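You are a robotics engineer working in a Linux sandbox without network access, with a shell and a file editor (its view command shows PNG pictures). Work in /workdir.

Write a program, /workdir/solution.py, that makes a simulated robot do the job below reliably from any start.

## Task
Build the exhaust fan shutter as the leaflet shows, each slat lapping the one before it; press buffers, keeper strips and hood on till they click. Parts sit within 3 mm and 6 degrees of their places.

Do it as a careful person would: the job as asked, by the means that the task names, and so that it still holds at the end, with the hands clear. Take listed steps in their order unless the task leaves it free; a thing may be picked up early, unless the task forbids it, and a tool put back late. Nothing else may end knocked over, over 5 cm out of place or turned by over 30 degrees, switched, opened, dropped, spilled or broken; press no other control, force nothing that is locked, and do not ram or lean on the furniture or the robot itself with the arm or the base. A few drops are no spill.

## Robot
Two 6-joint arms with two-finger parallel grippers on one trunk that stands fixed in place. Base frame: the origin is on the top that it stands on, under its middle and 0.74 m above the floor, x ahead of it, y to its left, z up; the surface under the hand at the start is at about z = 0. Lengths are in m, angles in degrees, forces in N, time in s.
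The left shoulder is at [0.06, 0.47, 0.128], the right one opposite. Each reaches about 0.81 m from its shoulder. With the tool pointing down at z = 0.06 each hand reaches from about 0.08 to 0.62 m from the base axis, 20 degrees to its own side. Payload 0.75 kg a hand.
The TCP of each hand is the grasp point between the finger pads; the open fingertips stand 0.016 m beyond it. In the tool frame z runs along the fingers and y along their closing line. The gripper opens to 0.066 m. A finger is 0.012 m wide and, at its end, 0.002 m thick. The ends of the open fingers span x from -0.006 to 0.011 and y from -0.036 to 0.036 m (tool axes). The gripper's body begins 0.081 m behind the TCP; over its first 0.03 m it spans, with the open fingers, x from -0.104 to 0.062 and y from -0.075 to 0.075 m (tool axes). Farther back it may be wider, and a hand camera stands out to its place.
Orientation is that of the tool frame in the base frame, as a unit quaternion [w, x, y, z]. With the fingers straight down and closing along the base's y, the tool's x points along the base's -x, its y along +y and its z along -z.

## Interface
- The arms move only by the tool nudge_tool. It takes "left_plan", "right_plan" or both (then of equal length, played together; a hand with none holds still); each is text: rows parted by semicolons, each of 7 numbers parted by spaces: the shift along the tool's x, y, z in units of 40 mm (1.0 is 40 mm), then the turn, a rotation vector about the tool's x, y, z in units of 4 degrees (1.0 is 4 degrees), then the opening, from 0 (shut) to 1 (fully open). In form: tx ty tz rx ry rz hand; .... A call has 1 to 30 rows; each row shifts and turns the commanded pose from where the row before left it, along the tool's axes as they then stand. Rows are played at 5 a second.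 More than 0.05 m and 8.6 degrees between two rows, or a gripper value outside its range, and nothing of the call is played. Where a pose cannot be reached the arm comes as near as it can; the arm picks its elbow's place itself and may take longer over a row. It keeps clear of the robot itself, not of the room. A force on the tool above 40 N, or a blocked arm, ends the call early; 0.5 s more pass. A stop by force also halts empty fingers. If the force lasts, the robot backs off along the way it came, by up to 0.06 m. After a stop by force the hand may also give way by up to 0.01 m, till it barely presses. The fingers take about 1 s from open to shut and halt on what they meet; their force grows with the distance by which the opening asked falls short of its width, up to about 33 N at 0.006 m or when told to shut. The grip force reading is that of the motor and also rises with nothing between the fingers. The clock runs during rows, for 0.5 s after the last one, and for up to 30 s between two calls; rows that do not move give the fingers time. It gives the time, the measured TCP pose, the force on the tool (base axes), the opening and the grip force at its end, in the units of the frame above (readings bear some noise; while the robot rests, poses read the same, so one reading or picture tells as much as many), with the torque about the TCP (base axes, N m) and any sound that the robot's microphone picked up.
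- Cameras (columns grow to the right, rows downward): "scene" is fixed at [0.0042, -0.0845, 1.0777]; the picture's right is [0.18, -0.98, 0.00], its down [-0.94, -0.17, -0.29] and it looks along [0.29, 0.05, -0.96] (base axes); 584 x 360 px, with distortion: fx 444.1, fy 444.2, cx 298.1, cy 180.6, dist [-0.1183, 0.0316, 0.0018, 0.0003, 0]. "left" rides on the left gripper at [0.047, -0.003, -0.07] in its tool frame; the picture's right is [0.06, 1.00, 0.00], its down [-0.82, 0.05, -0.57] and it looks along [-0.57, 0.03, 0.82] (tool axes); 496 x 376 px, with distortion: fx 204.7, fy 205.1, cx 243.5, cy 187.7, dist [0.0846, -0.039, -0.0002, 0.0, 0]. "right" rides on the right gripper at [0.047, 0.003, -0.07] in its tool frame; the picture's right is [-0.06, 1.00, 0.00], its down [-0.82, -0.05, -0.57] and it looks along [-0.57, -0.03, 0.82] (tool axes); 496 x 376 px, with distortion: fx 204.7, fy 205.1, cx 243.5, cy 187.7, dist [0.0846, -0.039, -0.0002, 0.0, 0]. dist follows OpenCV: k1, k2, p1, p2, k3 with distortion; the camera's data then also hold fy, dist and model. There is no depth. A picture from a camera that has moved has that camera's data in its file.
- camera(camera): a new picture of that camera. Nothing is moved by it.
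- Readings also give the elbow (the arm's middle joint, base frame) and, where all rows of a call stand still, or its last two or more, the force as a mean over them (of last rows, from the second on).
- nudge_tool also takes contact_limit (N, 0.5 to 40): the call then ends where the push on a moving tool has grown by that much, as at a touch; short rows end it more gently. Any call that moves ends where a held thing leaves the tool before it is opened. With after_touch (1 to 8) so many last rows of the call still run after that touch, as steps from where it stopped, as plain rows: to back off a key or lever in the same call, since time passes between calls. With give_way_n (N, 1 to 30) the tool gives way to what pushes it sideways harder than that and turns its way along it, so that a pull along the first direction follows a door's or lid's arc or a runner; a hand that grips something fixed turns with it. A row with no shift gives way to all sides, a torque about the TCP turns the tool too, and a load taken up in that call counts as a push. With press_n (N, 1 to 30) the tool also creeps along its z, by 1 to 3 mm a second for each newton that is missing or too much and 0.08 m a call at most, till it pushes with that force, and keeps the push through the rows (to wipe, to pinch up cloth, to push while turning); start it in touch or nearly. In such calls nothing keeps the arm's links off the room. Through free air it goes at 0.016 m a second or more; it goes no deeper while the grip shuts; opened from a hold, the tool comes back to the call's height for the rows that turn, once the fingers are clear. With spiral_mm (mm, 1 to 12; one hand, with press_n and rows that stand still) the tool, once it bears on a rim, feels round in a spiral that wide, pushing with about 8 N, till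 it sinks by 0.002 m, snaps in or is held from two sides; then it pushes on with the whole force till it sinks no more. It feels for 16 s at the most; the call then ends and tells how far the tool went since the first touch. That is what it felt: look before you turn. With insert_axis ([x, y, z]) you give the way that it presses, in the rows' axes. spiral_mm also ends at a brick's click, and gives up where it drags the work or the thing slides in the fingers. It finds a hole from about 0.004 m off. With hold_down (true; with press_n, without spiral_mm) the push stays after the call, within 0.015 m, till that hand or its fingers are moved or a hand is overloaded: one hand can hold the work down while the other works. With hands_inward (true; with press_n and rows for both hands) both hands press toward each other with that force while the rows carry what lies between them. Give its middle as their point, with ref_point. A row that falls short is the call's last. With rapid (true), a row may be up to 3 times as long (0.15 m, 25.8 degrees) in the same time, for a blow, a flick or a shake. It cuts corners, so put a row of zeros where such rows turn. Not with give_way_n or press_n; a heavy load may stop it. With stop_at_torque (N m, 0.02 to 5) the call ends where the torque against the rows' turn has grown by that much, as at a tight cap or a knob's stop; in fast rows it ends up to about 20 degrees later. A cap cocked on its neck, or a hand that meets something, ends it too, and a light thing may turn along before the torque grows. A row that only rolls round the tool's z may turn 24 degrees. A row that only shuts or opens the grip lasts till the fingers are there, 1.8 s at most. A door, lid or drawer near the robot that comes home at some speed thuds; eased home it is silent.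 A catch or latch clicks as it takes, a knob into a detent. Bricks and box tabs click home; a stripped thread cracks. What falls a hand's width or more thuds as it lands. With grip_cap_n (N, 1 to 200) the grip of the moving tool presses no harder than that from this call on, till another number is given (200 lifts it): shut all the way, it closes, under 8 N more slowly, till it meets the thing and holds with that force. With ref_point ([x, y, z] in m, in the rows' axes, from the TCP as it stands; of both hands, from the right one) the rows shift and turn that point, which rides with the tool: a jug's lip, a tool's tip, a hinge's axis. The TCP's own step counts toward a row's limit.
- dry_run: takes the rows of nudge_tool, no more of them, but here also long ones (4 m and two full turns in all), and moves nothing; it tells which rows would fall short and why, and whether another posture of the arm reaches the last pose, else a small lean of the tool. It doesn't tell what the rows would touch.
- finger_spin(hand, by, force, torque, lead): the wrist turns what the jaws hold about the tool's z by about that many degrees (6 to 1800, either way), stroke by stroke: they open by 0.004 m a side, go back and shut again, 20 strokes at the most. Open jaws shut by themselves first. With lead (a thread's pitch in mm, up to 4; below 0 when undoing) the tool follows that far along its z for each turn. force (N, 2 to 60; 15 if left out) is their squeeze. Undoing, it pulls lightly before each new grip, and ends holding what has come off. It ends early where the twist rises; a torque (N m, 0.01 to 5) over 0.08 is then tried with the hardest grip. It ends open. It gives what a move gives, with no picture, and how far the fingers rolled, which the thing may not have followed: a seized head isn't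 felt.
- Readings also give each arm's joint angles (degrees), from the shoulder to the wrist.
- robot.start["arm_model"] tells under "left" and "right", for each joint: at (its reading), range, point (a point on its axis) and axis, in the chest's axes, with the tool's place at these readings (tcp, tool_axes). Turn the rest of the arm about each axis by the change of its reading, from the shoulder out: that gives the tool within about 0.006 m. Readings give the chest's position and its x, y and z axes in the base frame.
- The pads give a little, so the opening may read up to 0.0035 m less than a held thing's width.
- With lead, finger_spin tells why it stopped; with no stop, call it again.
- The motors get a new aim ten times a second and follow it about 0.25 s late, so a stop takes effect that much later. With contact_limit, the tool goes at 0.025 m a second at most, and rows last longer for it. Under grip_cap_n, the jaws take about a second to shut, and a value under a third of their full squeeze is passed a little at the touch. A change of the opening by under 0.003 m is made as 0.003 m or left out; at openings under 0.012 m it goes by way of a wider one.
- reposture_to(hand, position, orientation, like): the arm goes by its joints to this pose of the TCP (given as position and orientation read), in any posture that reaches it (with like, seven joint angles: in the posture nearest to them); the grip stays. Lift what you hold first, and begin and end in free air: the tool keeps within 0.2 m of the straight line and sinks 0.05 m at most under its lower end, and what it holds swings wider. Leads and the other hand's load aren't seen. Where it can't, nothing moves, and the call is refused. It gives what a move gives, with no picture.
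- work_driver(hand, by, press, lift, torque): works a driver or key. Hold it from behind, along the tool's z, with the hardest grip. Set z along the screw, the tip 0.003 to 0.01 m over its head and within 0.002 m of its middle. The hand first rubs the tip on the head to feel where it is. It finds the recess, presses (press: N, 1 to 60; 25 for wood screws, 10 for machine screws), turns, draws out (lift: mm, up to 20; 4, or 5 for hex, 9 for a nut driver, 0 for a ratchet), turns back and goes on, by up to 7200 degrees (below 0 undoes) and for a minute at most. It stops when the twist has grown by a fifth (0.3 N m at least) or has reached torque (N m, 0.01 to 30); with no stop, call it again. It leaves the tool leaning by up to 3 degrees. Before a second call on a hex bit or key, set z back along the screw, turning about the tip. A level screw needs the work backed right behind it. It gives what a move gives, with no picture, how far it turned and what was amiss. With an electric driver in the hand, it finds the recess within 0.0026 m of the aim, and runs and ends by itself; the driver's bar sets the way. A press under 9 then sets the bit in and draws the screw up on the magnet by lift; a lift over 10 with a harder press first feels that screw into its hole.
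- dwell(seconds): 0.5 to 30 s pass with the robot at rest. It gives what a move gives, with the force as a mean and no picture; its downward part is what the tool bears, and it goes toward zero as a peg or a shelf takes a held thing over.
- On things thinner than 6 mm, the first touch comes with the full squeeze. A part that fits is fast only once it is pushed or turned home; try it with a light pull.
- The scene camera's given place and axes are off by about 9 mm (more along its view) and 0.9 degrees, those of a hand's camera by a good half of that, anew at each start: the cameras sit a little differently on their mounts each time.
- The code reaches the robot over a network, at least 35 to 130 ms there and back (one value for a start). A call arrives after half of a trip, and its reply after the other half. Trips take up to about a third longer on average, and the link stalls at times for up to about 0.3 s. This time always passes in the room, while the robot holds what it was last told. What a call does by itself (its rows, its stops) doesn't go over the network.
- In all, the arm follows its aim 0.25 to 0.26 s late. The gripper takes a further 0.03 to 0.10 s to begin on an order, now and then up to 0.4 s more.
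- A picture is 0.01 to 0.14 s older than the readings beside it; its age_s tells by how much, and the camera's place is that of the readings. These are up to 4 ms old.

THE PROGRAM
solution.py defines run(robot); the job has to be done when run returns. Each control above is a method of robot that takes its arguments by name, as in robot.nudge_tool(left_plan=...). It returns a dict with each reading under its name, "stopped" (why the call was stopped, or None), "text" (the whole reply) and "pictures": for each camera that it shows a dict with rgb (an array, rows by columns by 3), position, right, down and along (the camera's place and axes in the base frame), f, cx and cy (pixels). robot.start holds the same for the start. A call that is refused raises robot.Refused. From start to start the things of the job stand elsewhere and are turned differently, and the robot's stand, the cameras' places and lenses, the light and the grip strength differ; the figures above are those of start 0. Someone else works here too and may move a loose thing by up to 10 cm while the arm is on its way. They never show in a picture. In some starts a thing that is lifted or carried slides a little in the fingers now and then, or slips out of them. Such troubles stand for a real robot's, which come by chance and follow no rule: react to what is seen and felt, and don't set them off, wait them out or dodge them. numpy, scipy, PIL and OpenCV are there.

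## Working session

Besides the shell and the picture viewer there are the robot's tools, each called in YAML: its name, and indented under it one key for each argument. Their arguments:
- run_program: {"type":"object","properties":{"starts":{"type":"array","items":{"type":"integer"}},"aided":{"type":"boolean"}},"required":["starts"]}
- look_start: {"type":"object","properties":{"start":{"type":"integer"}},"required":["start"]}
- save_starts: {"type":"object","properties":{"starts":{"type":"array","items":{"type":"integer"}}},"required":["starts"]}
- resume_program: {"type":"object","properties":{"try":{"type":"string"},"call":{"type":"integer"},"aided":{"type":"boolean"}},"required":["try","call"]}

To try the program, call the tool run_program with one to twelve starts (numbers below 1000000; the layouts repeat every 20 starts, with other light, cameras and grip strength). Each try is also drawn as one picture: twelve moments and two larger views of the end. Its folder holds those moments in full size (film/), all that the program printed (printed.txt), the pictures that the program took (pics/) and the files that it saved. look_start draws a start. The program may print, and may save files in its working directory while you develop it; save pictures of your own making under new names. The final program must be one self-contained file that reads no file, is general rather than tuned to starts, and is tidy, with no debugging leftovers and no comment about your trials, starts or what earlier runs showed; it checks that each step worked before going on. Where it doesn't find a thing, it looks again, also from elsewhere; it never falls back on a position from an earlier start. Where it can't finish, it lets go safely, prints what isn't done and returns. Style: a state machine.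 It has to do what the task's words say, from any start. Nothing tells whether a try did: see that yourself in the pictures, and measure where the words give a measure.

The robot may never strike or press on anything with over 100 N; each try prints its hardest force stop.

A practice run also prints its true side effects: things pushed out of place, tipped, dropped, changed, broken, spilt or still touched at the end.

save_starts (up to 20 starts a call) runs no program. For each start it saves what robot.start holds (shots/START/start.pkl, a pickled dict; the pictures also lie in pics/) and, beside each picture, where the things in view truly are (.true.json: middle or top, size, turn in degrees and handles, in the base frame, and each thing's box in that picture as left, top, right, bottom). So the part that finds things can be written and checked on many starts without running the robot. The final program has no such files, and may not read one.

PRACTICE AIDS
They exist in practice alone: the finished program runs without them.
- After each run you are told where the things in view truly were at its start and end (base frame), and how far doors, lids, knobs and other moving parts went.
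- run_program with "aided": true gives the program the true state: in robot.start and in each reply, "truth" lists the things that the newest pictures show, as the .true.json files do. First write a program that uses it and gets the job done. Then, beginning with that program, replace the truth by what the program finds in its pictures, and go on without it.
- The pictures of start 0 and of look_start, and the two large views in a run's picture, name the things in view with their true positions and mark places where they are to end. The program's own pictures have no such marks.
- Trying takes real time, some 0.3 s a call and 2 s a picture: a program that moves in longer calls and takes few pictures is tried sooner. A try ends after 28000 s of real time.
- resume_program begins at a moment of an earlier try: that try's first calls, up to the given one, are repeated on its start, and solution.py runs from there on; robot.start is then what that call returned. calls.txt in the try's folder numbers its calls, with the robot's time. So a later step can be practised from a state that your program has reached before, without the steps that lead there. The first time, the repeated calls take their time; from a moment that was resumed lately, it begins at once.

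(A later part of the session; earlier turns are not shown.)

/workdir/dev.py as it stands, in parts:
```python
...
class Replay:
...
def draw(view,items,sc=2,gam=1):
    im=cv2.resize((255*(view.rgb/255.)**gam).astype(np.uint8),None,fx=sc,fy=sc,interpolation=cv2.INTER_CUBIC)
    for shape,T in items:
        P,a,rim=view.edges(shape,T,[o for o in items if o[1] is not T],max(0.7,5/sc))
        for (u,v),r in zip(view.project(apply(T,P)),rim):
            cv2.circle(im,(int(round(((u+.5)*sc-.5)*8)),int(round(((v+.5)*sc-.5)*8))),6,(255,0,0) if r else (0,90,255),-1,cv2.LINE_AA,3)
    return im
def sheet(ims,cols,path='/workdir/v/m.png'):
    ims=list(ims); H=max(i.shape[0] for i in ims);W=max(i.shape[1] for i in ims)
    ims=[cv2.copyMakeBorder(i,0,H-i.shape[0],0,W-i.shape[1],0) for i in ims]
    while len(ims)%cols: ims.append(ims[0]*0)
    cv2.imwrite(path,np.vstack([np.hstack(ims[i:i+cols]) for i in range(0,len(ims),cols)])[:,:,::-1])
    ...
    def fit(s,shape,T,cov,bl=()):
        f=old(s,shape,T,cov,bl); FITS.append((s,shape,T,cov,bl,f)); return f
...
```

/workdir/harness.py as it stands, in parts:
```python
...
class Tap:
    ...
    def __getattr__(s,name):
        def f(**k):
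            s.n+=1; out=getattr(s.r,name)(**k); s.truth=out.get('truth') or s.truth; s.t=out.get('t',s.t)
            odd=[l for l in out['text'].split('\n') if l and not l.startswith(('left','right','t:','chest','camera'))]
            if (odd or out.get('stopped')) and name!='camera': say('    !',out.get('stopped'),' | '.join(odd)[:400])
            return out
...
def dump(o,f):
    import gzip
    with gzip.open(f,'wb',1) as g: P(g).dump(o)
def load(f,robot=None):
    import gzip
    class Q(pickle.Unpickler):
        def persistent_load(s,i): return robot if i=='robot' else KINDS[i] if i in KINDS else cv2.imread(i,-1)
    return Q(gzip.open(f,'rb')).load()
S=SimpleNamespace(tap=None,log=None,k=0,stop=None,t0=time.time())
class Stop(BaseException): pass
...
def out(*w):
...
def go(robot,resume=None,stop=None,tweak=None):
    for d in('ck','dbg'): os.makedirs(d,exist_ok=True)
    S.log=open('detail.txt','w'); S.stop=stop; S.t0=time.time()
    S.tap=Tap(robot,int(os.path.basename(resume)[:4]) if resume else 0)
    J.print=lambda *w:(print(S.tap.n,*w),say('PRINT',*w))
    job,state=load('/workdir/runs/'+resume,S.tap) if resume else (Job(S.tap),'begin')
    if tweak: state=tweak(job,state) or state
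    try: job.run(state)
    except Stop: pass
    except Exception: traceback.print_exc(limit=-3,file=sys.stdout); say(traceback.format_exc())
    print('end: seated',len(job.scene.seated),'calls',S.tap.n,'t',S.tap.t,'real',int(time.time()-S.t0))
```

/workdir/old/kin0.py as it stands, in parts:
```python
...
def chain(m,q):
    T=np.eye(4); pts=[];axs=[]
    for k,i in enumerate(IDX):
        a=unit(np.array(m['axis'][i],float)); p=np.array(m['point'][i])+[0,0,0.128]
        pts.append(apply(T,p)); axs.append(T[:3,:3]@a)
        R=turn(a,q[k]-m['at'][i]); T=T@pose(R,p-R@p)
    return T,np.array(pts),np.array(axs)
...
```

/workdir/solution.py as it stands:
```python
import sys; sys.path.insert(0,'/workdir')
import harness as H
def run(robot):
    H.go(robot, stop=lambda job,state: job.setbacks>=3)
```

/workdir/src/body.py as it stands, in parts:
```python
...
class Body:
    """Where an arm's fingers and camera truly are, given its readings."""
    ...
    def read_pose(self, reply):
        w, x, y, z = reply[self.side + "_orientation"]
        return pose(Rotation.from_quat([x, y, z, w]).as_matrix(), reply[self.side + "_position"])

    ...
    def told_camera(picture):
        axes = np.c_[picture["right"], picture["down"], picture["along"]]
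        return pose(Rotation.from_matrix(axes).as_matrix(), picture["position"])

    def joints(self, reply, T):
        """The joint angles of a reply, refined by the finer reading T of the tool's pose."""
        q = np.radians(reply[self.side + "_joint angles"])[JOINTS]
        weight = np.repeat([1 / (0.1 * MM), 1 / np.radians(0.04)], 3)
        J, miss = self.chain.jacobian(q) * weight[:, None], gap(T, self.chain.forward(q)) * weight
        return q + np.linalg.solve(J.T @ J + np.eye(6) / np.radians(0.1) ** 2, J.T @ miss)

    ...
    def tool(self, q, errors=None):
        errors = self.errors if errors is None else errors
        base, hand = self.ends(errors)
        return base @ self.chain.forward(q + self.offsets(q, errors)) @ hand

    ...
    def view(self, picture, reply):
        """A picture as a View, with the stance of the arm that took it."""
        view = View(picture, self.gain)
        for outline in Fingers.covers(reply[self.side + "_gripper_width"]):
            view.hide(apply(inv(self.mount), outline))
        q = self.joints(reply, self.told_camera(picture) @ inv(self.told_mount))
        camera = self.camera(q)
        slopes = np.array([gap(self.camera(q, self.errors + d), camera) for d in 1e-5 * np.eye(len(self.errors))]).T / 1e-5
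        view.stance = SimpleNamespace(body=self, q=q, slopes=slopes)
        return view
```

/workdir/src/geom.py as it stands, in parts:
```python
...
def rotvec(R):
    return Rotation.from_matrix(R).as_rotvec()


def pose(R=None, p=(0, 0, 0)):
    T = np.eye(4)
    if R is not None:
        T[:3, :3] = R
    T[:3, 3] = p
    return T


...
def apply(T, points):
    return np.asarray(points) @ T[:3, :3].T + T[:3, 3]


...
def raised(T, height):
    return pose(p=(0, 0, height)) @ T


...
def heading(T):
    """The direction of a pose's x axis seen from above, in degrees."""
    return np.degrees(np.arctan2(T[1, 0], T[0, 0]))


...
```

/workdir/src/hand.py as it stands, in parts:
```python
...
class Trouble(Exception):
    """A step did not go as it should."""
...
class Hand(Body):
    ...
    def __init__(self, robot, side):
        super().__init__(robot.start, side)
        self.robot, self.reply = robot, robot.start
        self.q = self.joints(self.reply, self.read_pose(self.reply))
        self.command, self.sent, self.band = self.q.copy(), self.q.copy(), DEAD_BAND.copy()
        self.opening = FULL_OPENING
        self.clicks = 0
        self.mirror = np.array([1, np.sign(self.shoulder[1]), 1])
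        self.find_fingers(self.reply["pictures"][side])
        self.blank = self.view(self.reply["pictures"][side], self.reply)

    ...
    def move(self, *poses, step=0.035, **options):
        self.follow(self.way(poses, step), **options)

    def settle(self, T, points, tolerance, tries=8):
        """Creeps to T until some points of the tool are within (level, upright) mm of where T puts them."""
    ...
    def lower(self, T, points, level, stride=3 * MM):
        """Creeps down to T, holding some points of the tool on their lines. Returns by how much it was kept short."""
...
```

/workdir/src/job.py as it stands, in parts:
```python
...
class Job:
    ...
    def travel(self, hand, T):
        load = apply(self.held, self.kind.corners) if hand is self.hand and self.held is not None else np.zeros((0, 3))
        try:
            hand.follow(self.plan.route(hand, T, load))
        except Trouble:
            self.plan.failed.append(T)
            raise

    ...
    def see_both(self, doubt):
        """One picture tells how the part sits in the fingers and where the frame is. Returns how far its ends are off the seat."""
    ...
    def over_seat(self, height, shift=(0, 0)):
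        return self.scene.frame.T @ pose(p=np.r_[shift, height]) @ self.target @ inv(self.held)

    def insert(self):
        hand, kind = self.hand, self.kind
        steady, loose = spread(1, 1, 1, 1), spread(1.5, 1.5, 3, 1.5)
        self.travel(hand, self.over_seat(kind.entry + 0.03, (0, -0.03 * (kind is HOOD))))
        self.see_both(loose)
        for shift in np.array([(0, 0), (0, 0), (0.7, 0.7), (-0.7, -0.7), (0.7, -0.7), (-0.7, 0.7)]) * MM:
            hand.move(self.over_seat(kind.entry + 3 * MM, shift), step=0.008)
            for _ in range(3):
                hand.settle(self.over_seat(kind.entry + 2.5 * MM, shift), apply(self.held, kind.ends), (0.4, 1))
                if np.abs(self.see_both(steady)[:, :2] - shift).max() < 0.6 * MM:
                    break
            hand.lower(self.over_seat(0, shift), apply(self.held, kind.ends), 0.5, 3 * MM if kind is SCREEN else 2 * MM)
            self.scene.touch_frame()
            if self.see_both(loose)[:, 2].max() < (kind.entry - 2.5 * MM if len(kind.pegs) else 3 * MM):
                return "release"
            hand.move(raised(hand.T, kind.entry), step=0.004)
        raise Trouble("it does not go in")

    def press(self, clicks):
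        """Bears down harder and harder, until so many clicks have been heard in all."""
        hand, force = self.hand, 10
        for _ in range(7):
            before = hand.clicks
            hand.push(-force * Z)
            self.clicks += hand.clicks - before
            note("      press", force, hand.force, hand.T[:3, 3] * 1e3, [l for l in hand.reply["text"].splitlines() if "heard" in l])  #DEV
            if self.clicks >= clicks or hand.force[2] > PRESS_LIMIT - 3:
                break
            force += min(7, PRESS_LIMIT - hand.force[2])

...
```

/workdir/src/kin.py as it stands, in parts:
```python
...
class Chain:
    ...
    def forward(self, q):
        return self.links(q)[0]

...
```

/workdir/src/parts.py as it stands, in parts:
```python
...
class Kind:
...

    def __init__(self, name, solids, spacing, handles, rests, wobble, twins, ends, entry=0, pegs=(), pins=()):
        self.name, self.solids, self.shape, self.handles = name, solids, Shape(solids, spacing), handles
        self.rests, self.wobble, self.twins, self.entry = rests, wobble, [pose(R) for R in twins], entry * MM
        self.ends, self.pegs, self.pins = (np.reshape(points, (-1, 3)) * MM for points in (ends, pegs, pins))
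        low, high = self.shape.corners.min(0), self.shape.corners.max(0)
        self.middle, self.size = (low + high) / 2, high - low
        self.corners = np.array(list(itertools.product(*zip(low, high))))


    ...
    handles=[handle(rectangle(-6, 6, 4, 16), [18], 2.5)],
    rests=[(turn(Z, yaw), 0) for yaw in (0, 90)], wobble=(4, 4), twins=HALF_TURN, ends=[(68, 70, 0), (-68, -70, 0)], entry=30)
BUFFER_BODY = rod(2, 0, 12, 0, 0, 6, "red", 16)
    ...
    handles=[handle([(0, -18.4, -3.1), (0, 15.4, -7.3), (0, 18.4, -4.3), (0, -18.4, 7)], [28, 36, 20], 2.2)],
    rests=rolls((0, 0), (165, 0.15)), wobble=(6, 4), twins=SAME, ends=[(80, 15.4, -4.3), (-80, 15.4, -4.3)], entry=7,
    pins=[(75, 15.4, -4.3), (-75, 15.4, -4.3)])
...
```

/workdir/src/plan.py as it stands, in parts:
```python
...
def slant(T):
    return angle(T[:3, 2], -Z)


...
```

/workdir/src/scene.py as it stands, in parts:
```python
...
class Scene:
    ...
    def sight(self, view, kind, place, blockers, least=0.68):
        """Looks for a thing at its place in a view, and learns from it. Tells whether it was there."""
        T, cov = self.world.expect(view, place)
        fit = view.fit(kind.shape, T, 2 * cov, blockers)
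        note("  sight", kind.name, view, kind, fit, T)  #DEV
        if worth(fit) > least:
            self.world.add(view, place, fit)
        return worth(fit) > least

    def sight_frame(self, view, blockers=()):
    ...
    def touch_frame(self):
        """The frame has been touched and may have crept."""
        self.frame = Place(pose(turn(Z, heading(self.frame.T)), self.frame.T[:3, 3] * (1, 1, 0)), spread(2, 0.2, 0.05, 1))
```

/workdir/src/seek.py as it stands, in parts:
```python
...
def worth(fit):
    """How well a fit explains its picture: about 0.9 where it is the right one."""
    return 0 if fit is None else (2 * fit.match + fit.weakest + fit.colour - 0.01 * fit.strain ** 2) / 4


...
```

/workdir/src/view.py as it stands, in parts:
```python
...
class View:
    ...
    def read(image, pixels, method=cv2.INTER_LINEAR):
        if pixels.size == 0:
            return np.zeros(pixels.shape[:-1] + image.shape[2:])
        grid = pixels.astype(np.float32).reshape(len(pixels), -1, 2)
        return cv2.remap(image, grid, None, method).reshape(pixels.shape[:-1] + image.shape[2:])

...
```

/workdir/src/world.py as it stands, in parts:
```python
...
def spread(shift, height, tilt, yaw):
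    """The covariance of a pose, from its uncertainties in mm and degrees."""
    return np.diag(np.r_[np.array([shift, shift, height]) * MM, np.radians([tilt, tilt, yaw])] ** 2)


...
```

View /workdir/v/m.png

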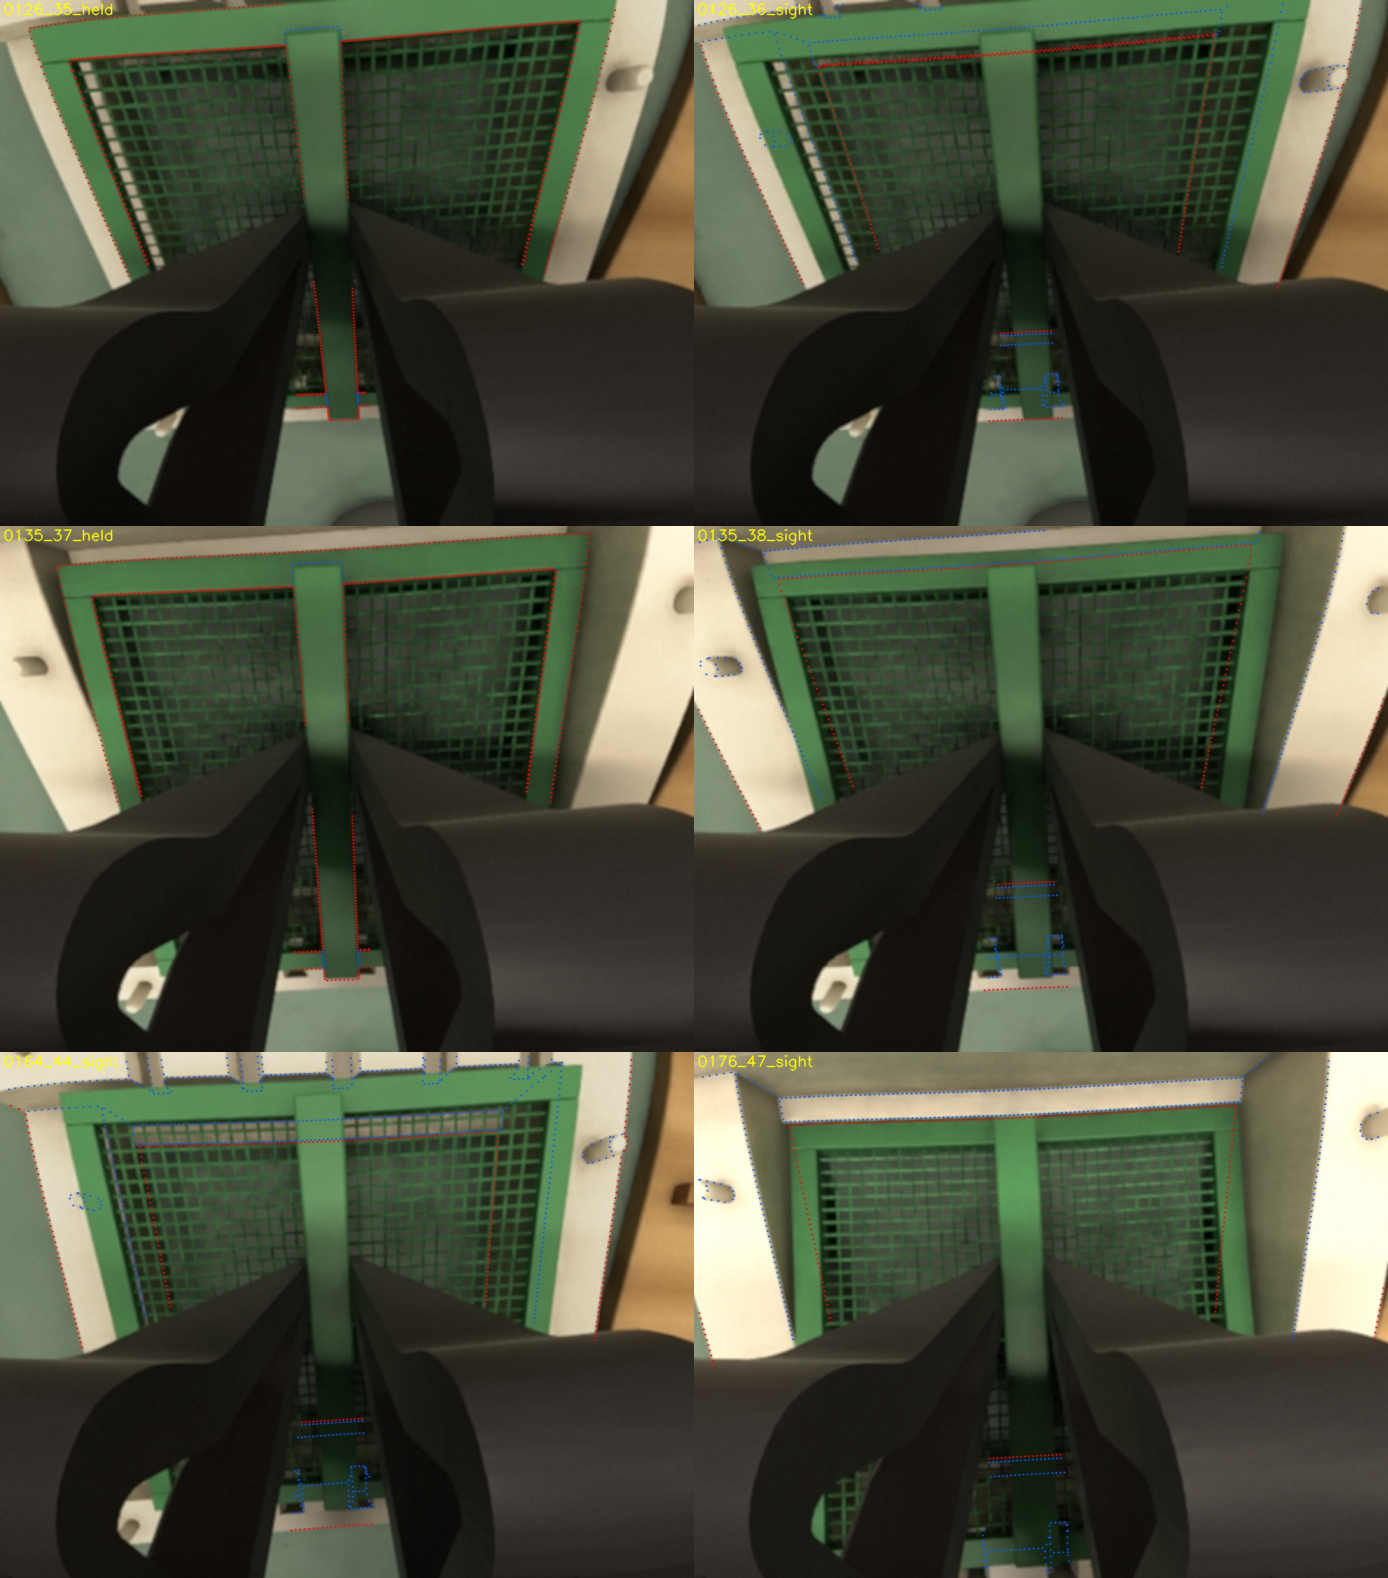

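```bash
cd /workdir; cat > t13.py <<'E'
import harness as H,glob
from src.job import *
from dev import sheet,draw
ims=[]
for n in('0126','0135','0176'):
    fh=sorted(glob.glob(f'runs/020_start0/dbg/{n}*held.pkl'))[-1]; fs=sorted(glob.glob(f'runs/020_start0/dbg/{n}*sight.pkl'))[-1]
    v,rh=H.load(fh); _,rs=H.load(fs)
    S,F=rh[1].T,rs[1].T
    rel=inv(F)@S; print(n,rel[:3,3]*1e3,np.degrees(rotvec(rel[:3,:3])),'cam in frame',inv(F)[:3,3]*1e3)
    print('  corners',(apply(rel,np.array([(68.6,70.7,0),(68.6,-70.7,0),(-68.6,70.7,0),(-68.6,-70.7,0)])*MM)*1e3).round(1).tolist())
    sc=7
    for items in([],[(SCREEN.shape,S),(FRAME.shape,F)]):
        ims.append(draw(v,items,sc,0.7)[265*sc:370*sc,190*sc:300*sc])
sheet(ims,2)
E
python t13.py
```

```text
0126 [ 3.19  3.81 38.41] [  0.62  -0.4  179.81] cam in frame [-38.89   9.38 132.01]
  corners [[-65.6, -66.7, 38.6], [-65.2, 74.7, 39.2], [71.5, -67.1, 37.6], [72.0, 74.3, 38.3]]
0135 [ 4.85  2.76 22.23] [-15.42   0.19 178.79] cam in frame [-38.99   7.73 112.5 ]
  corners [[-63.4, -67.3, 10.6], [-62.0, 74.1, 10.4], [71.7, -68.6, 34.1], [73.1, 72.8, 33.9]]
0176 [ 5.12  2.63 16.97] [  22.54   -0.29 -178.41] cam in frame [-20.36   4.76 109.59]
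  corners [[-61.1, -68.3, 0.2], [-61.5, 73.1, -0.3], [71.7, -67.8, 34.3], [71.4, 73.6, 33.8]]
```

View /workdir/v/m.png

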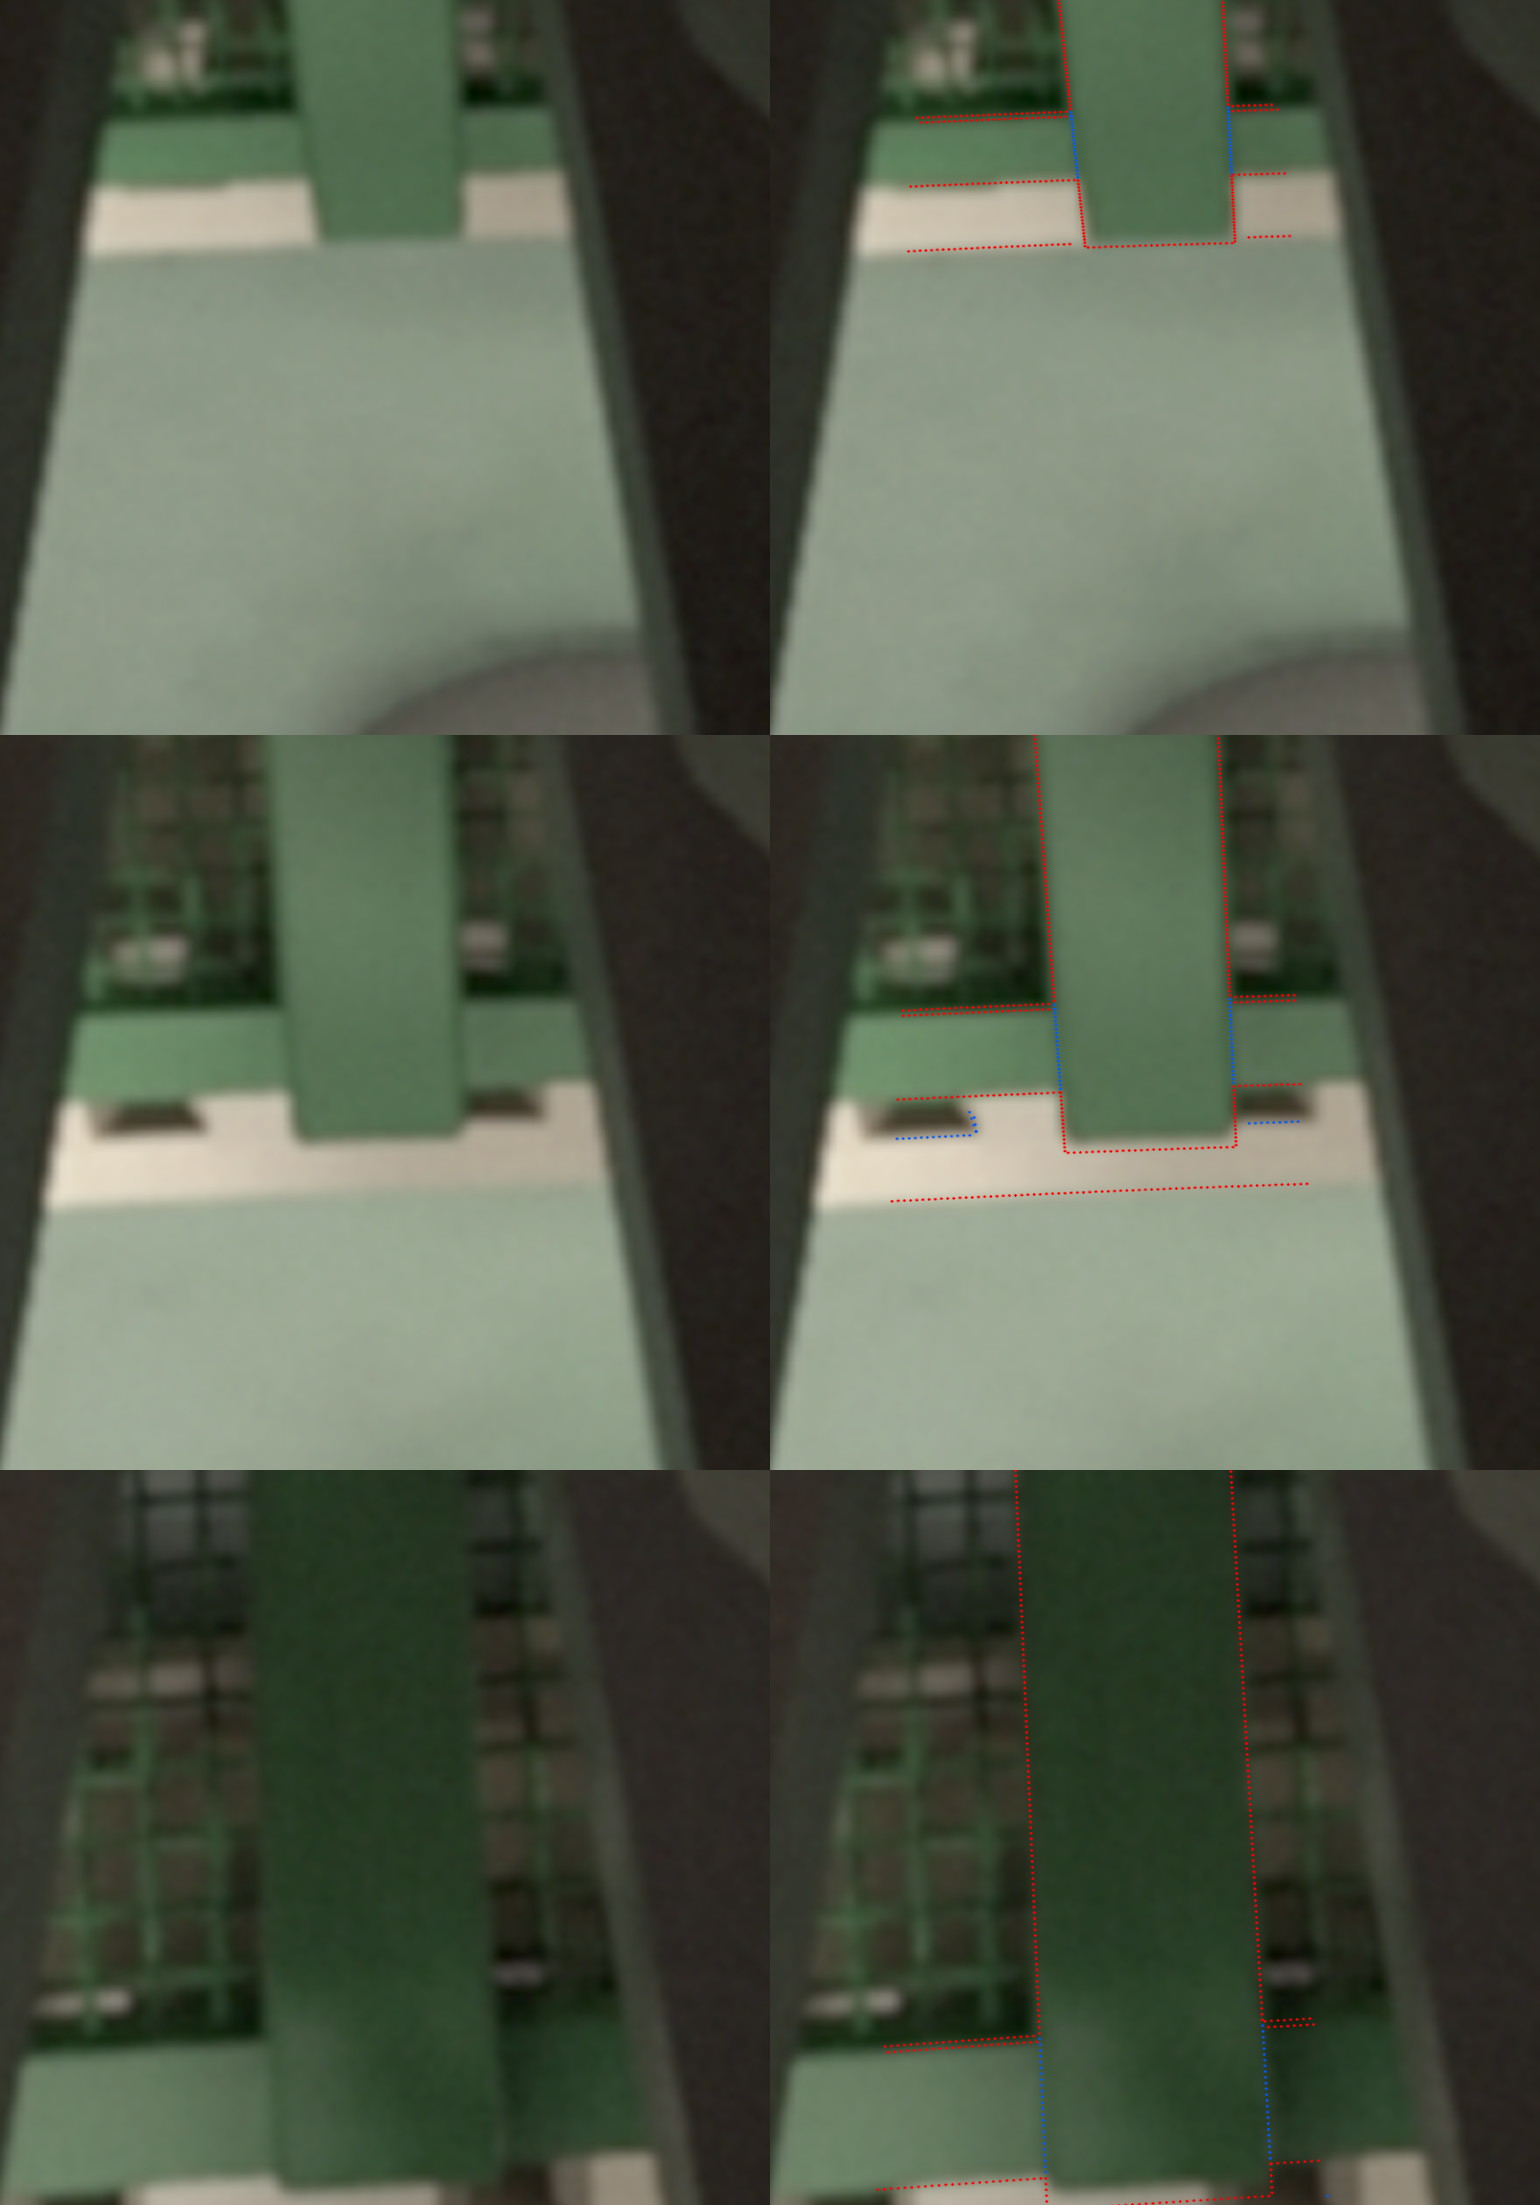

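```bash
cd /workdir; cat > t14.py <<'E'
import harness as H,glob
from src.job import *
from dev import U
for f in sorted(glob.glob(f'runs/020_start0/dbg/01[0-7]*held.pkl')):
    v,r=H.load(f); h=v.stance.body
    print(f[-18:],np.degrees(h.q-v.stance.q),gap(h.T,h.tool(v.stance.q))*U, np.degrees(h.q),'lead',np.degrees(h.command-h.q), np.degrees(h.band))
E
python t14.py; sed -n 110,135p runs/020_start0/calls.txt | tr '\n' ';'
```

```text
g/0110_29_held.pkl [ 0.18  0.21 -0.3   0.03  0.08  0.18] [-0.33  1.82 -0.03  0.02  0.05  0.01] [ 45.67  15.12  96.69  15.24  66.9  107.25] lead [-0.12 -0.61 -0.57 -0.14  0.3   0.06] [0.14 0.14 0.42 0.18 0.22 0.15]
g/0113_30_held.pkl [-0.21  0.4  -0.69  0.   -0.16 -0.19] [ 2.8   1.8  -0.2   0.39 -0.15  0.01] [  68.48   46.29   46.69   -4.75   85.24 -112.86] lead [ 0.11  0.69  0.75 -0.01 -0.42  0.16] [0.14 0.14 0.42 0.18 0.22 0.15]
g/0117_33_held.pkl [-0.24  0.43 -0.74  0.03 -0.03 -0.22] [ 2.95  1.61 -0.26  0.29 -0.09 -0.02] [  68.47   45.61   52.14   -4.42   79.74 -111.68] lead [ 0.11 -1.05  0.41 -0.18 -0.11  0.09] [0.14 0.14 0.42 0.19 0.22 0.1 ]
g/0126_35_held.pkl [-0.23  0.38 -0.7   0.01 -0.06 -0.22] [ 2.95  1.63  0.06  0.32 -0.12 -0.  ] [  68.51   45.21   52.53   -4.8    79.5  -112.15] lead [ 0.07 -0.65  0.03  0.16 -0.19 -0.19] [0.14 0.14 0.42 0.21 0.22 0.1 ]
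g/0135_37_held.pkl [-0.24  0.42 -0.72  0.01 -0.01 -0.2 ] [ 2.99  1.47 -0.29  0.26 -0.1  -0.04] [  68.6    46.87   53.2    -5.1    77.76 -111.84] lead [-0.02  0.56  0.99 -0.11 -0.84  0.11] [0.14 0.13 0.42 0.21 0.26 0.09]
g/0146_39_held.pkl [-0.2   0.34 -0.65 -0.06 -0.06 -0.28] [ 2.68  1.72  0.32  0.24 -0.15  0.09] [  72.23   43.17   58.85  -15.87   73.93 -105.66] lead [-0.    0.71  0.38  0.15  0.25 -0.15] [0.14 0.13 0.42 0.18 0.26 0.09]
g/0155_41_held.pkl [-0.24  0.34 -0.6  -0.04 -0.12 -0.27] [ 2.93  1.58  0.09  0.25 -0.13  0.06] [  72.98   43.38   58.93  -18.13   73.7  -104.18] lead [-0.13  0.98  0.3  -0.13  0.32 -0.28] [0.14 0.13 0.42 0.21 0.26 0.11]
g/0164_43_held.pkl [-0.28  0.37 -0.66  0.05 -0.12 -0.24] [ 3.07  1.66 -0.1   0.31 -0.04 -0.03] [  73.09   43.61   58.63  -18.36   74.69 -104.18] lead [-0.25  0.75  0.6  -0.16 -0.23  0.17] [0.14 0.13 0.42 0.23 0.26 0.09]
g/0176_45_held.pkl [-0.25  0.36 -0.68  0.04 -0.08 -0.3 ] [ 2.85  1.81  0.08  0.26 -0.06  0.05] [  73.09   44.62   61.66  -19.28   70.33 -102.23] lead [-0.25  1.42  0.04  0.49  0.21 -0.18] [0.14 0.13 0.42 0.23 0.26 0.09]
g/0176_46_held.pkl [-0.25  0.36 -0.68  0.04 -0.08 -0.3 ] [ 2.85  1.81  0.08  0.26 -0.06  0.05] [  73.09   44.62   61.66  -19.28   70.33 -102.23] lead [-0.25  1.42  0.04  0.49  0.21 -0.18] [0.14 0.13 0.42 0.23 0.26 0.09]
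110 237.0 s camera;111 243.9 s nudge_tool;112 250.5 s nudge_tool;113 250.6 s camera;114 252.7 s nudge_tool;115 253.7 s nudge_tool;116 254.7 s nudge_tool;117 254.8 s camera;118 256.2 s nudge_tool;119 257.2 s nudge_tool;120 258.2 s nudge_tool;121 259.2 s nudge_tool;122 260.1 s nudge_tool;123 261.1 s nudge_tool;124 262.1 s nudge_tool;125 263.1 s nudge_tool;126 263.2 s camera;127 264.7 s nudge_tool;128 265.7 s nudge_tool;129 266.7 s nudge_tool;130 267.7 s nudge_tool;131 268.7 s nudge_tool;132 269.7 s nudge_tool;133 270.7 s nudge_tool;134 271.7 s nudge_tool;135 271.7 s camera;
```

```bash
cd /workdir; cat > t15.py <<'E'
import pickle
from src.job import *
from dev import U
np.set_printoptions(precision=2)
log=pickle.load(open('runs/017_start0/log.pkl','rb'))
print([k for k in log[0][2]]); c=[r for n,k,r in log if n=='camera'][0]; print([k for k in c],c['text'],[k for k in list(c['pictures'].values())[0]])
st=log[0][2]
for side in('left','right'):
    b=Body(st,side); last=st; A=[];B=[]
    for n,k,r in log:
        if n=='nudge_tool': last=r
        if n=='camera' and k['camera']==side:
            T=b.read_pose(last); C=b.told_camera(r['pictures'][side]); F=b.chain.forward(np.radians(last[side+'_joint angles'])[JOINTS])
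            print(side,round(heading(T)),round(slant(T)),'cam-read',gap(C,T@b.told_mount)*U,'read-fk',gap(T,F)*U)
E
python t15.py | cut -c1-400
```

```text
Traceback (most recent call last):
  File "/workdir/t15.py", line 5, in <module>
    log=pickle.load(open('runs/017_start0/log.pkl','rb'))
                    ~~~~^^^^^^^^^^^^^^^^^^^^^^^^^^^^^^^^
FileNotFoundError: [Errno 2] No such file or directory: 'runs/017_start0/log.pkl'
```

```bash
cd /workdir; ls runs/*/*.pkl | head -30; sed -i 's#runs/017_start0/log.pkl#runs/015_start7/log.pkl#' t15.py; python t15.py | cut -c1-700 | head -60
```

```text
runs/003_start0/log.pkl
runs/004_start0/log.pkl
runs/005_start7/log.pkl
runs/006_start0/log.pkl
runs/006_start12/log.pkl
runs/006_start7/log.pkl
runs/007_start0/log.pkl
runs/008_start7/log.pkl
runs/009_start7/log.pkl
runs/010_start0/log.pkl
runs/011_start7/log.pkl
runs/012_start1/log.pkl
runs/013_start1/log.pkl
runs/014_start1/log.pkl
runs/015_start7/log.pkl
runs/016_start1/log.pkl
runs/017_start0/views.pkl
runs/017_start3/views.pkl
runs/018_start10/views.pkl
runs/018_start11/views.pkl
runs/018_start12/views.pkl
runs/018_start14/views.pkl
runs/018_start18/views.pkl
runs/018_start19/views.pkl
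runs/018_start4/views.pkl
['stopped', 'text', 't', 'left_position', 'left_orientation', 'left_wrist_force', 'left_torque', 'left_gripper_width', 'left_grasp_force', 'left_joint angles', 'left_elbow', 'right_position', 'right_orientation', 'right_wrist_force', 'right_torque', 'right_gripper_width', 'right_grasp_force', 'right_joint angles', 'right_elbow', 'chest position', 'chest axes', 'truth', 'pictures', 'arm_model']
['stopped', 'text', 'taken', 'truth', 'pictures'] taken ['position', 'right', 'down', 'along', 'f', 'cx', 'cy', 'fy', 'dist', 'model', 'age_s', 'rgb']
left -180 0 cam-read [ 0.14 -0.02 -0.05  0.04 -0.02 -0.08] read-fk [-0.1  -0.24 -0.09 -0.03  0.   -0.05]
left 91 3 cam-read [-0.14 -0.68 -0.35  0.01  0.06 -0.11] read-fk [-0.13 -0.51  0.3  -0.06  0.05 -0.07]
left 21 4 cam-read [-0.91 -0.85  0.17  0.19  0.13 -0.09] read-fk [-0.29 -0.36 -0.6  -0.06  0.04 -0.  ]
left -119 4 cam-read [-0.25  0.03 -0.26  0.11 -0.1  -0.09] read-fk [-0.41 -0.17  0.01 -0.05  0.1  -0.04]
left 80 3 cam-read [-0.13 -0.48  0.03 -0.02  0.12 -0.07] read-fk [ 0.31 -0.23  0.37  0.03 -0.04 -0.04]
left 81 4 cam-read [-0.39 -0.53  0.2   0.11  0.08 -0.01] read-fk [-0.2  -0.43 -0.17 -0.09  0.07 -0.16]
left 81 3 cam-read [-0.3  -0.8  -0.16 -0.03  0.08 -0.07] read-fk [ 0.46  0.04  0.2   0.08 -0.01 -0.02]
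left 81 3 cam-read [ 0.17 -0.81  0.31  0.12  0.18 -0.16] read-fk [-0.08 -0.11 -0.19 -0.04 -0.05  0.08]
left 0 3 cam-read [-0.7  -0.56  0.44  0.07  0.03 -0.16] read-fk [ 0.27 -0.18  0.34  0.05  0.01  0.08]
left 150 4 cam-read [ 0.18 -0.28 -0.08 -0.04  0.1  -0.11] read-fk [-0.17 -0.11 -0.19  0.06 -0.01  0.04]
left 90 4 cam-read [-0.15 -0.63  0.4  -0.02  0.18 -0.09] read-fk [ 0.42 -0.33 -0.02  0.04 -0.11 -0.02]
left 91 5 cam-read [-0.3  -0.76 -0.53 -0.05  0.13 -0.04] read-fk [ 0.21  0.12 -0.06  0.09 -0.01  0.02]
left 92 6 cam-read [ 0.2  -0.8   0.38  0.03  0.12 -0.15] read-fk [ 0.12 -0.11  0.29 -0.04 -0.07  0.04]
left 1 4 cam-read [-0.64 -0.68  0.15  0.12  0.12 -0.18] read-fk [-0.27 -0.44 -0.18 -0.02 -0.05  0.06]
left 1 4 cam-read [-0.85 -0.56 -0.03  0.11  0.16 -0.09] read-fk [ 0.06  0.3  -0.43  0.14 -0.03 -0.05]
left 1 4 cam-read [-1.01 -0.53  0.27  0.11  0.14 -0.01] read-fk [-0.05 -0.55 -0.07 -0.04 -0.05 -0.14]
left 90 4 cam-read [-0.37 -0.72 -0.11  0.01  0.11 -0.12] read-fk [ 0.34  0.09 -0.07  0.07  0.03  0.08]
left 91 4 cam-read [-0.56 -0.74 -0.34  0.06  0.07 -0.09] read-fk [ 0.49 -0.53  0.16 -0.05  0.02 -0.01]
left 90 3 cam-read [-0.22 -0.68  0.4   0.02  0.11 -0.13] read-fk [ 0.2  -0.39  0.21 -0.03  0.02  0.01]
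left 1 1 cam-read [-0.28 -0.75  0.27  0.2   0.13 -0.08] read-fk [ 0.35 -0.15  0.05 -0.11 -0.12  0.01]
left 1 2 cam-read [-0.83 -0.42  0.42  0.22  0.15 -0.01] read-fk [ 0.06 -0.44  0.02 -0.13 -0.05 -0.03]
left 1 2 cam-read [-1.03 -0.39  0.29  0.1   0.07 -0.1 ] read-fk [-0.29 -0.25 -0.49  0.06  0.07 -0.01]
left 90 4 cam-read [-0.13 -0.81 -0.03  0.08  0.1  -0.14] read-fk [ 0.23 -0.26 -0.02 -0.09 -0.01  0.04]
left 91 4 cam-read [-0.11 -0.79 -0.13  0.02  0.16 -0.1 ] read-fk [ 0.21 -0.17  0.07 -0.03 -0.03  0.07]
left 91 3 cam-read [-0.09 -1.01  0.5   0.05  0.1  -0.03] read-fk [ 0.33 -0.15 -0.23 -0.04 -0.03 -0.05]
left 1 2 cam-read [-0.58 -0.27  0.25  0.14  0.03 -0.04] read-fk [ 0.18 -0.32 -0.12  0.01  0.   -0.09]
left 1 2 cam-read [-0.8  -0.28 -0.09  0.12  0.13 -0.02] read-fk [-0.58 -0.09 -0.41  0.06  0.04 -0.16]
left 0 2 cam-read [-1.12 -0.35 -0.11  0.1   0.03 -0.11] read-fk [-0.15 -0.54  0.26 -0.03  0.05 -0.06]
left 89 4 cam-read [-0.16 -0.61  0.3  -0.01  0.13  0.  ] read-fk [ 0.11 -0.44 -0.14 -0.   -0.   -0.08]
left 90 3 cam-read [-0.51 -0.62 -0.54  0.05  0.16 -0.  ] read-fk [ 0.08 -0.38  0.38 -0.01 -0.12 -0.11]
left 91 3 cam-read [-0.32 -0.82 -0.14 -0.01  0.17 -0.09] read-fk [-0.08  0.28 -0.1   0.06  0.02 -0.01]
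left 0 2 cam-read [-0.9  -0.54 -0.05  0.1   0.03 -0.09] read-fk [ 0.07 -0.08 -0.6   0.07  0.1   0.03]
left 0 2 cam-read [-0.71 -0.47  0.11  0.17  0.04 -0.14] read-fk [ 0.03 -0.22 -0.38 -0.01  0.03  0.04]
left 0 2 cam-read [-0.77 -0.73  0.06  0.18  0.11 -0.1 ] read-fk [ 0.12  0.25  0.01  0.01 -0.01  0.05]
left 90 4 cam-read [-0.12 -0.98 -0.04  0.07  0.11 -0.04] read-fk [ 0.47  0.    0.34 -0.06 -0.08 -0.03]
left 90 3 cam-read [-0.28 -0.65  0.09 -0.05  0.08 -0.07] read-fk [ 0.45 -0.5   0.13  0.03 -0.01 -0.04]
left 90 3 cam-read [-0.15 -0.94  0.52  0.05  0.04  0.  ] read-fk [ 0.28 -0.28 -0.12 -0.07  0.08 -0.06]
left 0 3 cam-read [-0.72 -0.5   0.03  0.13  0.1  -0.16] read-fk [-0.34 -0.2  -0.3   0.06  0.06  0.08]
left 0 2 cam-read [-0.93 -0.21 -0.02  0.08  0.11 -0.03] read-fk [-0.16 -0.56  0.19  0.02 -0.07 -0.14]
left 0 2 cam-read [-0.62 -0.65  0.02  0.05  0.17 -0.1 ] read-fk [ 0.13  0.39 -0.55  0.19 -0.08  0.03]
right -90 14 cam-read [-2.53  1.11  0.26  0.15 -0.03 -0.08] read-fk [ 0.54 -0.14  0.16 -0.02 -0.02  0.09]
right 178 2 cam-read [-0.24 -0.09 -0.32  0.03 -0.06 -0.08] read-fk [-0.02 -0.03  0.04 -0.06  0.11 -0.02]
right -12 2 cam-read [-2.88 -1.11 -0.04  0.17  0.07 -0.09] read-fk [-0.3  -0.06 -0.09 -0.05  0.09  0.15]
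right -122 2 cam-read [-1.33  1.18 -0.38  0.16 -0.11 -0.14] read-fk [-0.26 -0.33  0.05 -0.06  0.08  0.08]
right -92 1 cam-read [-2.05  0.53 -0.18  0.16 -0.05  0.05] read-fk [ 0.07  0.18  0.14 -0.06  0.05  0.06]
right -92 2 cam-read [-2.14  0.85 -0.69  0.08 -0.01 -0.06] read-fk [ 0.26 -0.12  0.23  0.04  0.04  0.05]
right -92 2 cam-read [-2.21  0.73  0.19  0.13 -0.01  0.01] read-fk [ 0.06 -0.12 -0.32 -0.05  0.03  0.03]
right 178 3 cam-read [-0.12  0.16  0.09 -0.07 -0.01  0.06] read-fk [ 0.27 -0.29 -0.58  0.04  0.   -0.11]
right 178 2 cam-read [ 0.11  0.35  0.07  0.01  0.05 -0.01] read-fk [-0.12 -0.3  -0.21 -0.02 -0.07  0.03]
right 178 2 cam-read [0.03 0.09 0.06 0.08 0.11 0.05] read-fk [-0.08 -0.    0.51  0.03 -0.07 -0.02]
right 178 2 cam-read [-0.13  0.14 -0.18 -0.06 -0.03  0.08] read-fk [-0.11 -0.26 -0.36  0.04  0.07 -0.05]
right 178 1 cam-read [ 0.04 -0.07 -0.15 -0.04 -0.05 -0.03] read-fk [ 0.03 -0.26  0.23  0.02  0.04  0.04]
right -137 14 cam-read [-0.47  0.95  0.55  0.01 -0.03  0.04] read-fk [ 0.04 -0.09  0.15  0.09 -0.07 -0.04]
right -137 14 cam-read [-0.75  0.92  0.23 -0.04 -0.05  0.02] read-fk [-0.03 -0.07 -0.3   0.05 -0.04  0.16]
right -136 13 cam-read [-0.74  0.61  0.16 -0.   -0.1   0.03] read-fk [ 0.09 -0.36 -0.41 -0.01  0.1  -0.03]
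right -98 17 cam-read [-1.96  1.12  0.41  0.1  -0.   -0.01] read-fk [-0.06  0.18  0.43  0.12 -0.02 -0.01]
right -100 19 cam-read [-1.88  0.57  0.35  0.11 -0.04 -0.01] read-fk [ 0.29  0.02  0.53 -0.    0.06 -0.07]
right -100 19 cam-read [-1.65  0.89  0.34  0.16  0.03  0.02] read-fk [ 0.31 -0.4   0.3  -0.05 -0.02 -0.12]
```

```bash
cd /workdir; cat > ed.py <<'E'
def sub(f,a,b,n=1):
    f='/workdir/src/'+f+'.py' if '.' not in f else f
    s=open(f).read(); assert s.count(a)>=1,(f,a); assert n==0 or s.count(a)==n,(f,a,s.count(a)); open(f,'w').write(s.replace(a,b))
def span(f,a,b,new):
    f='/workdir/src/'+f+'.py'; s=open(f).read(); i=s.index(a); j=s.index(b,i+1); open(f,'w').write(s[:i]+new+s[j:])
E
python - <<'E'
from ed import *
sub('body','''        q = self.joints(reply, self.told_camera(picture) @ inv(self.told_mount))
''','''        q = self.joints(reply)
''')
sub('body','''    def joints(self, reply, T):
        """The joint angles of a reply, refined by the finer reading T of the tool's pose."""''','''    def joints(self, reply):
        """The joint angles of a reply, refined by the finer reading of the tool's pose."""''')
sub('body','gap(T, self.chain.forward(q)) * weight','gap(self.read_pose(reply), self.chain.forward(q)) * weight')
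sub('hand','self.joints(self.reply, self.read_pose(self.reply))','self.joints(self.reply)',2)
sub('scene','''        if worth(fit) > least:
            self.world.add(view, place, fit)
        return worth(fit) > least
''','''        there = worth(fit) > least and fit.count >= 25
        if there:
            self.world.add(view, place, fit)
        return there
''')
span('job','    def insert(self):','    def press(self','''    def insert(self):
        hand, kind = self.hand, self.kind
        steady, loose = spread(1, 1, 1, 1), spread(1.5, 1.5, 3, 1.5)
        self.travel(hand, self.over_seat(kind.entry + 0.03, (0, -0.03 * (kind in (SCREEN, HOOD)))))
        self.see_both(loose)
        hand.move(self.over_seat(kind.entry + 0.02), step=0.015)
        for shift in np.array([(0, 0), (0, 0), (0.7, 0.7), (-0.7, -0.7), (0.7, -0.7), (-0.7, 0.7)]) * MM:
            hand.move(self.over_seat(kind.entry + 3 * MM, shift), step=0.008)
            for _ in range(3):
                hand.settle(self.over_seat(kind.entry + 2.5 * MM, shift), apply(self.held, kind.ends), (kind.play / 2, 1), 6)
                if np.abs(self.see_both(steady)[:, :2] - shift).max() < 0.7 * kind.play * MM:
                    break
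            for height in (kind.entry - 7 * MM, 0) if kind is SCREEN else (0,):
                hand.lower(self.over_seat(height, shift), apply(self.held, kind.ends), kind.play / 2, (2 if height or kind is not SCREEN else 3) * MM)
                self.scene.touch_frame()
                if self.see_both(loose)[:, 2].max() > (kind.entry - 2.5 * MM if len(kind.pegs) else height + 3.5 * MM):
                    break
            else:
                return "release"
            hand.move(raised(hand.T, kind.entry + 2 * MM - height), step=0.004)
        raise Trouble("it does not go in")

''')
sub('parts','twins, ends, entry=0, pegs=(), pins=()):','twins, ends, entry=0, play=0.9, pegs=(), pins=()):')
sub('parts','''        self.ends, self.pegs, self.pins =''','''        self.play = play
        self.ends, self.pegs, self.pins =''')
sub('parts','(-68, -70, 0)], entry=30)','(-68, -70, 0)], entry=30, play=1.4)')
sub('parts','(-80, 15.4, -4.3)], entry=7,','(-80, 15.4, -4.3)], entry=7, play=1.3,')
sub('harness.py',"s.t=out.get('t',s.t)\n","s.t=out.get('t',s.t)\n            if name=='nudge_tool': S.moves.append((s.n,k,{a:b for a,b in out.items() if a not in('pictures','truth')}))\n")
sub('harness.py',"S=SimpleNamespace(","S=SimpleNamespace(moves=[],")
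sub('harness.py',"    print('end: seated'","    pickle.dump(S.moves,open('moves.pkl','wb'))\n    print('end: seated'")
sub('solution.py','job.setbacks>=3','job.setbacks>=1 or job.step>=4')
E
grep -n "told_camera\|told_mount" src/*.py
```

```text
src/body.py:47:        self.told_mount = inv(self.read_pose(start)) @ self.told_camera(start["pictures"][side])
src/body.py:48:        self.mount = self.told_mount
src/body.py:56:    def told_camera(picture):
src/body.py:70:        found = view.fit(Fingers, inv(self.told_mount), np.diag(np.repeat([6 * MM, np.radians(0.3)], 3) ** 2))
```

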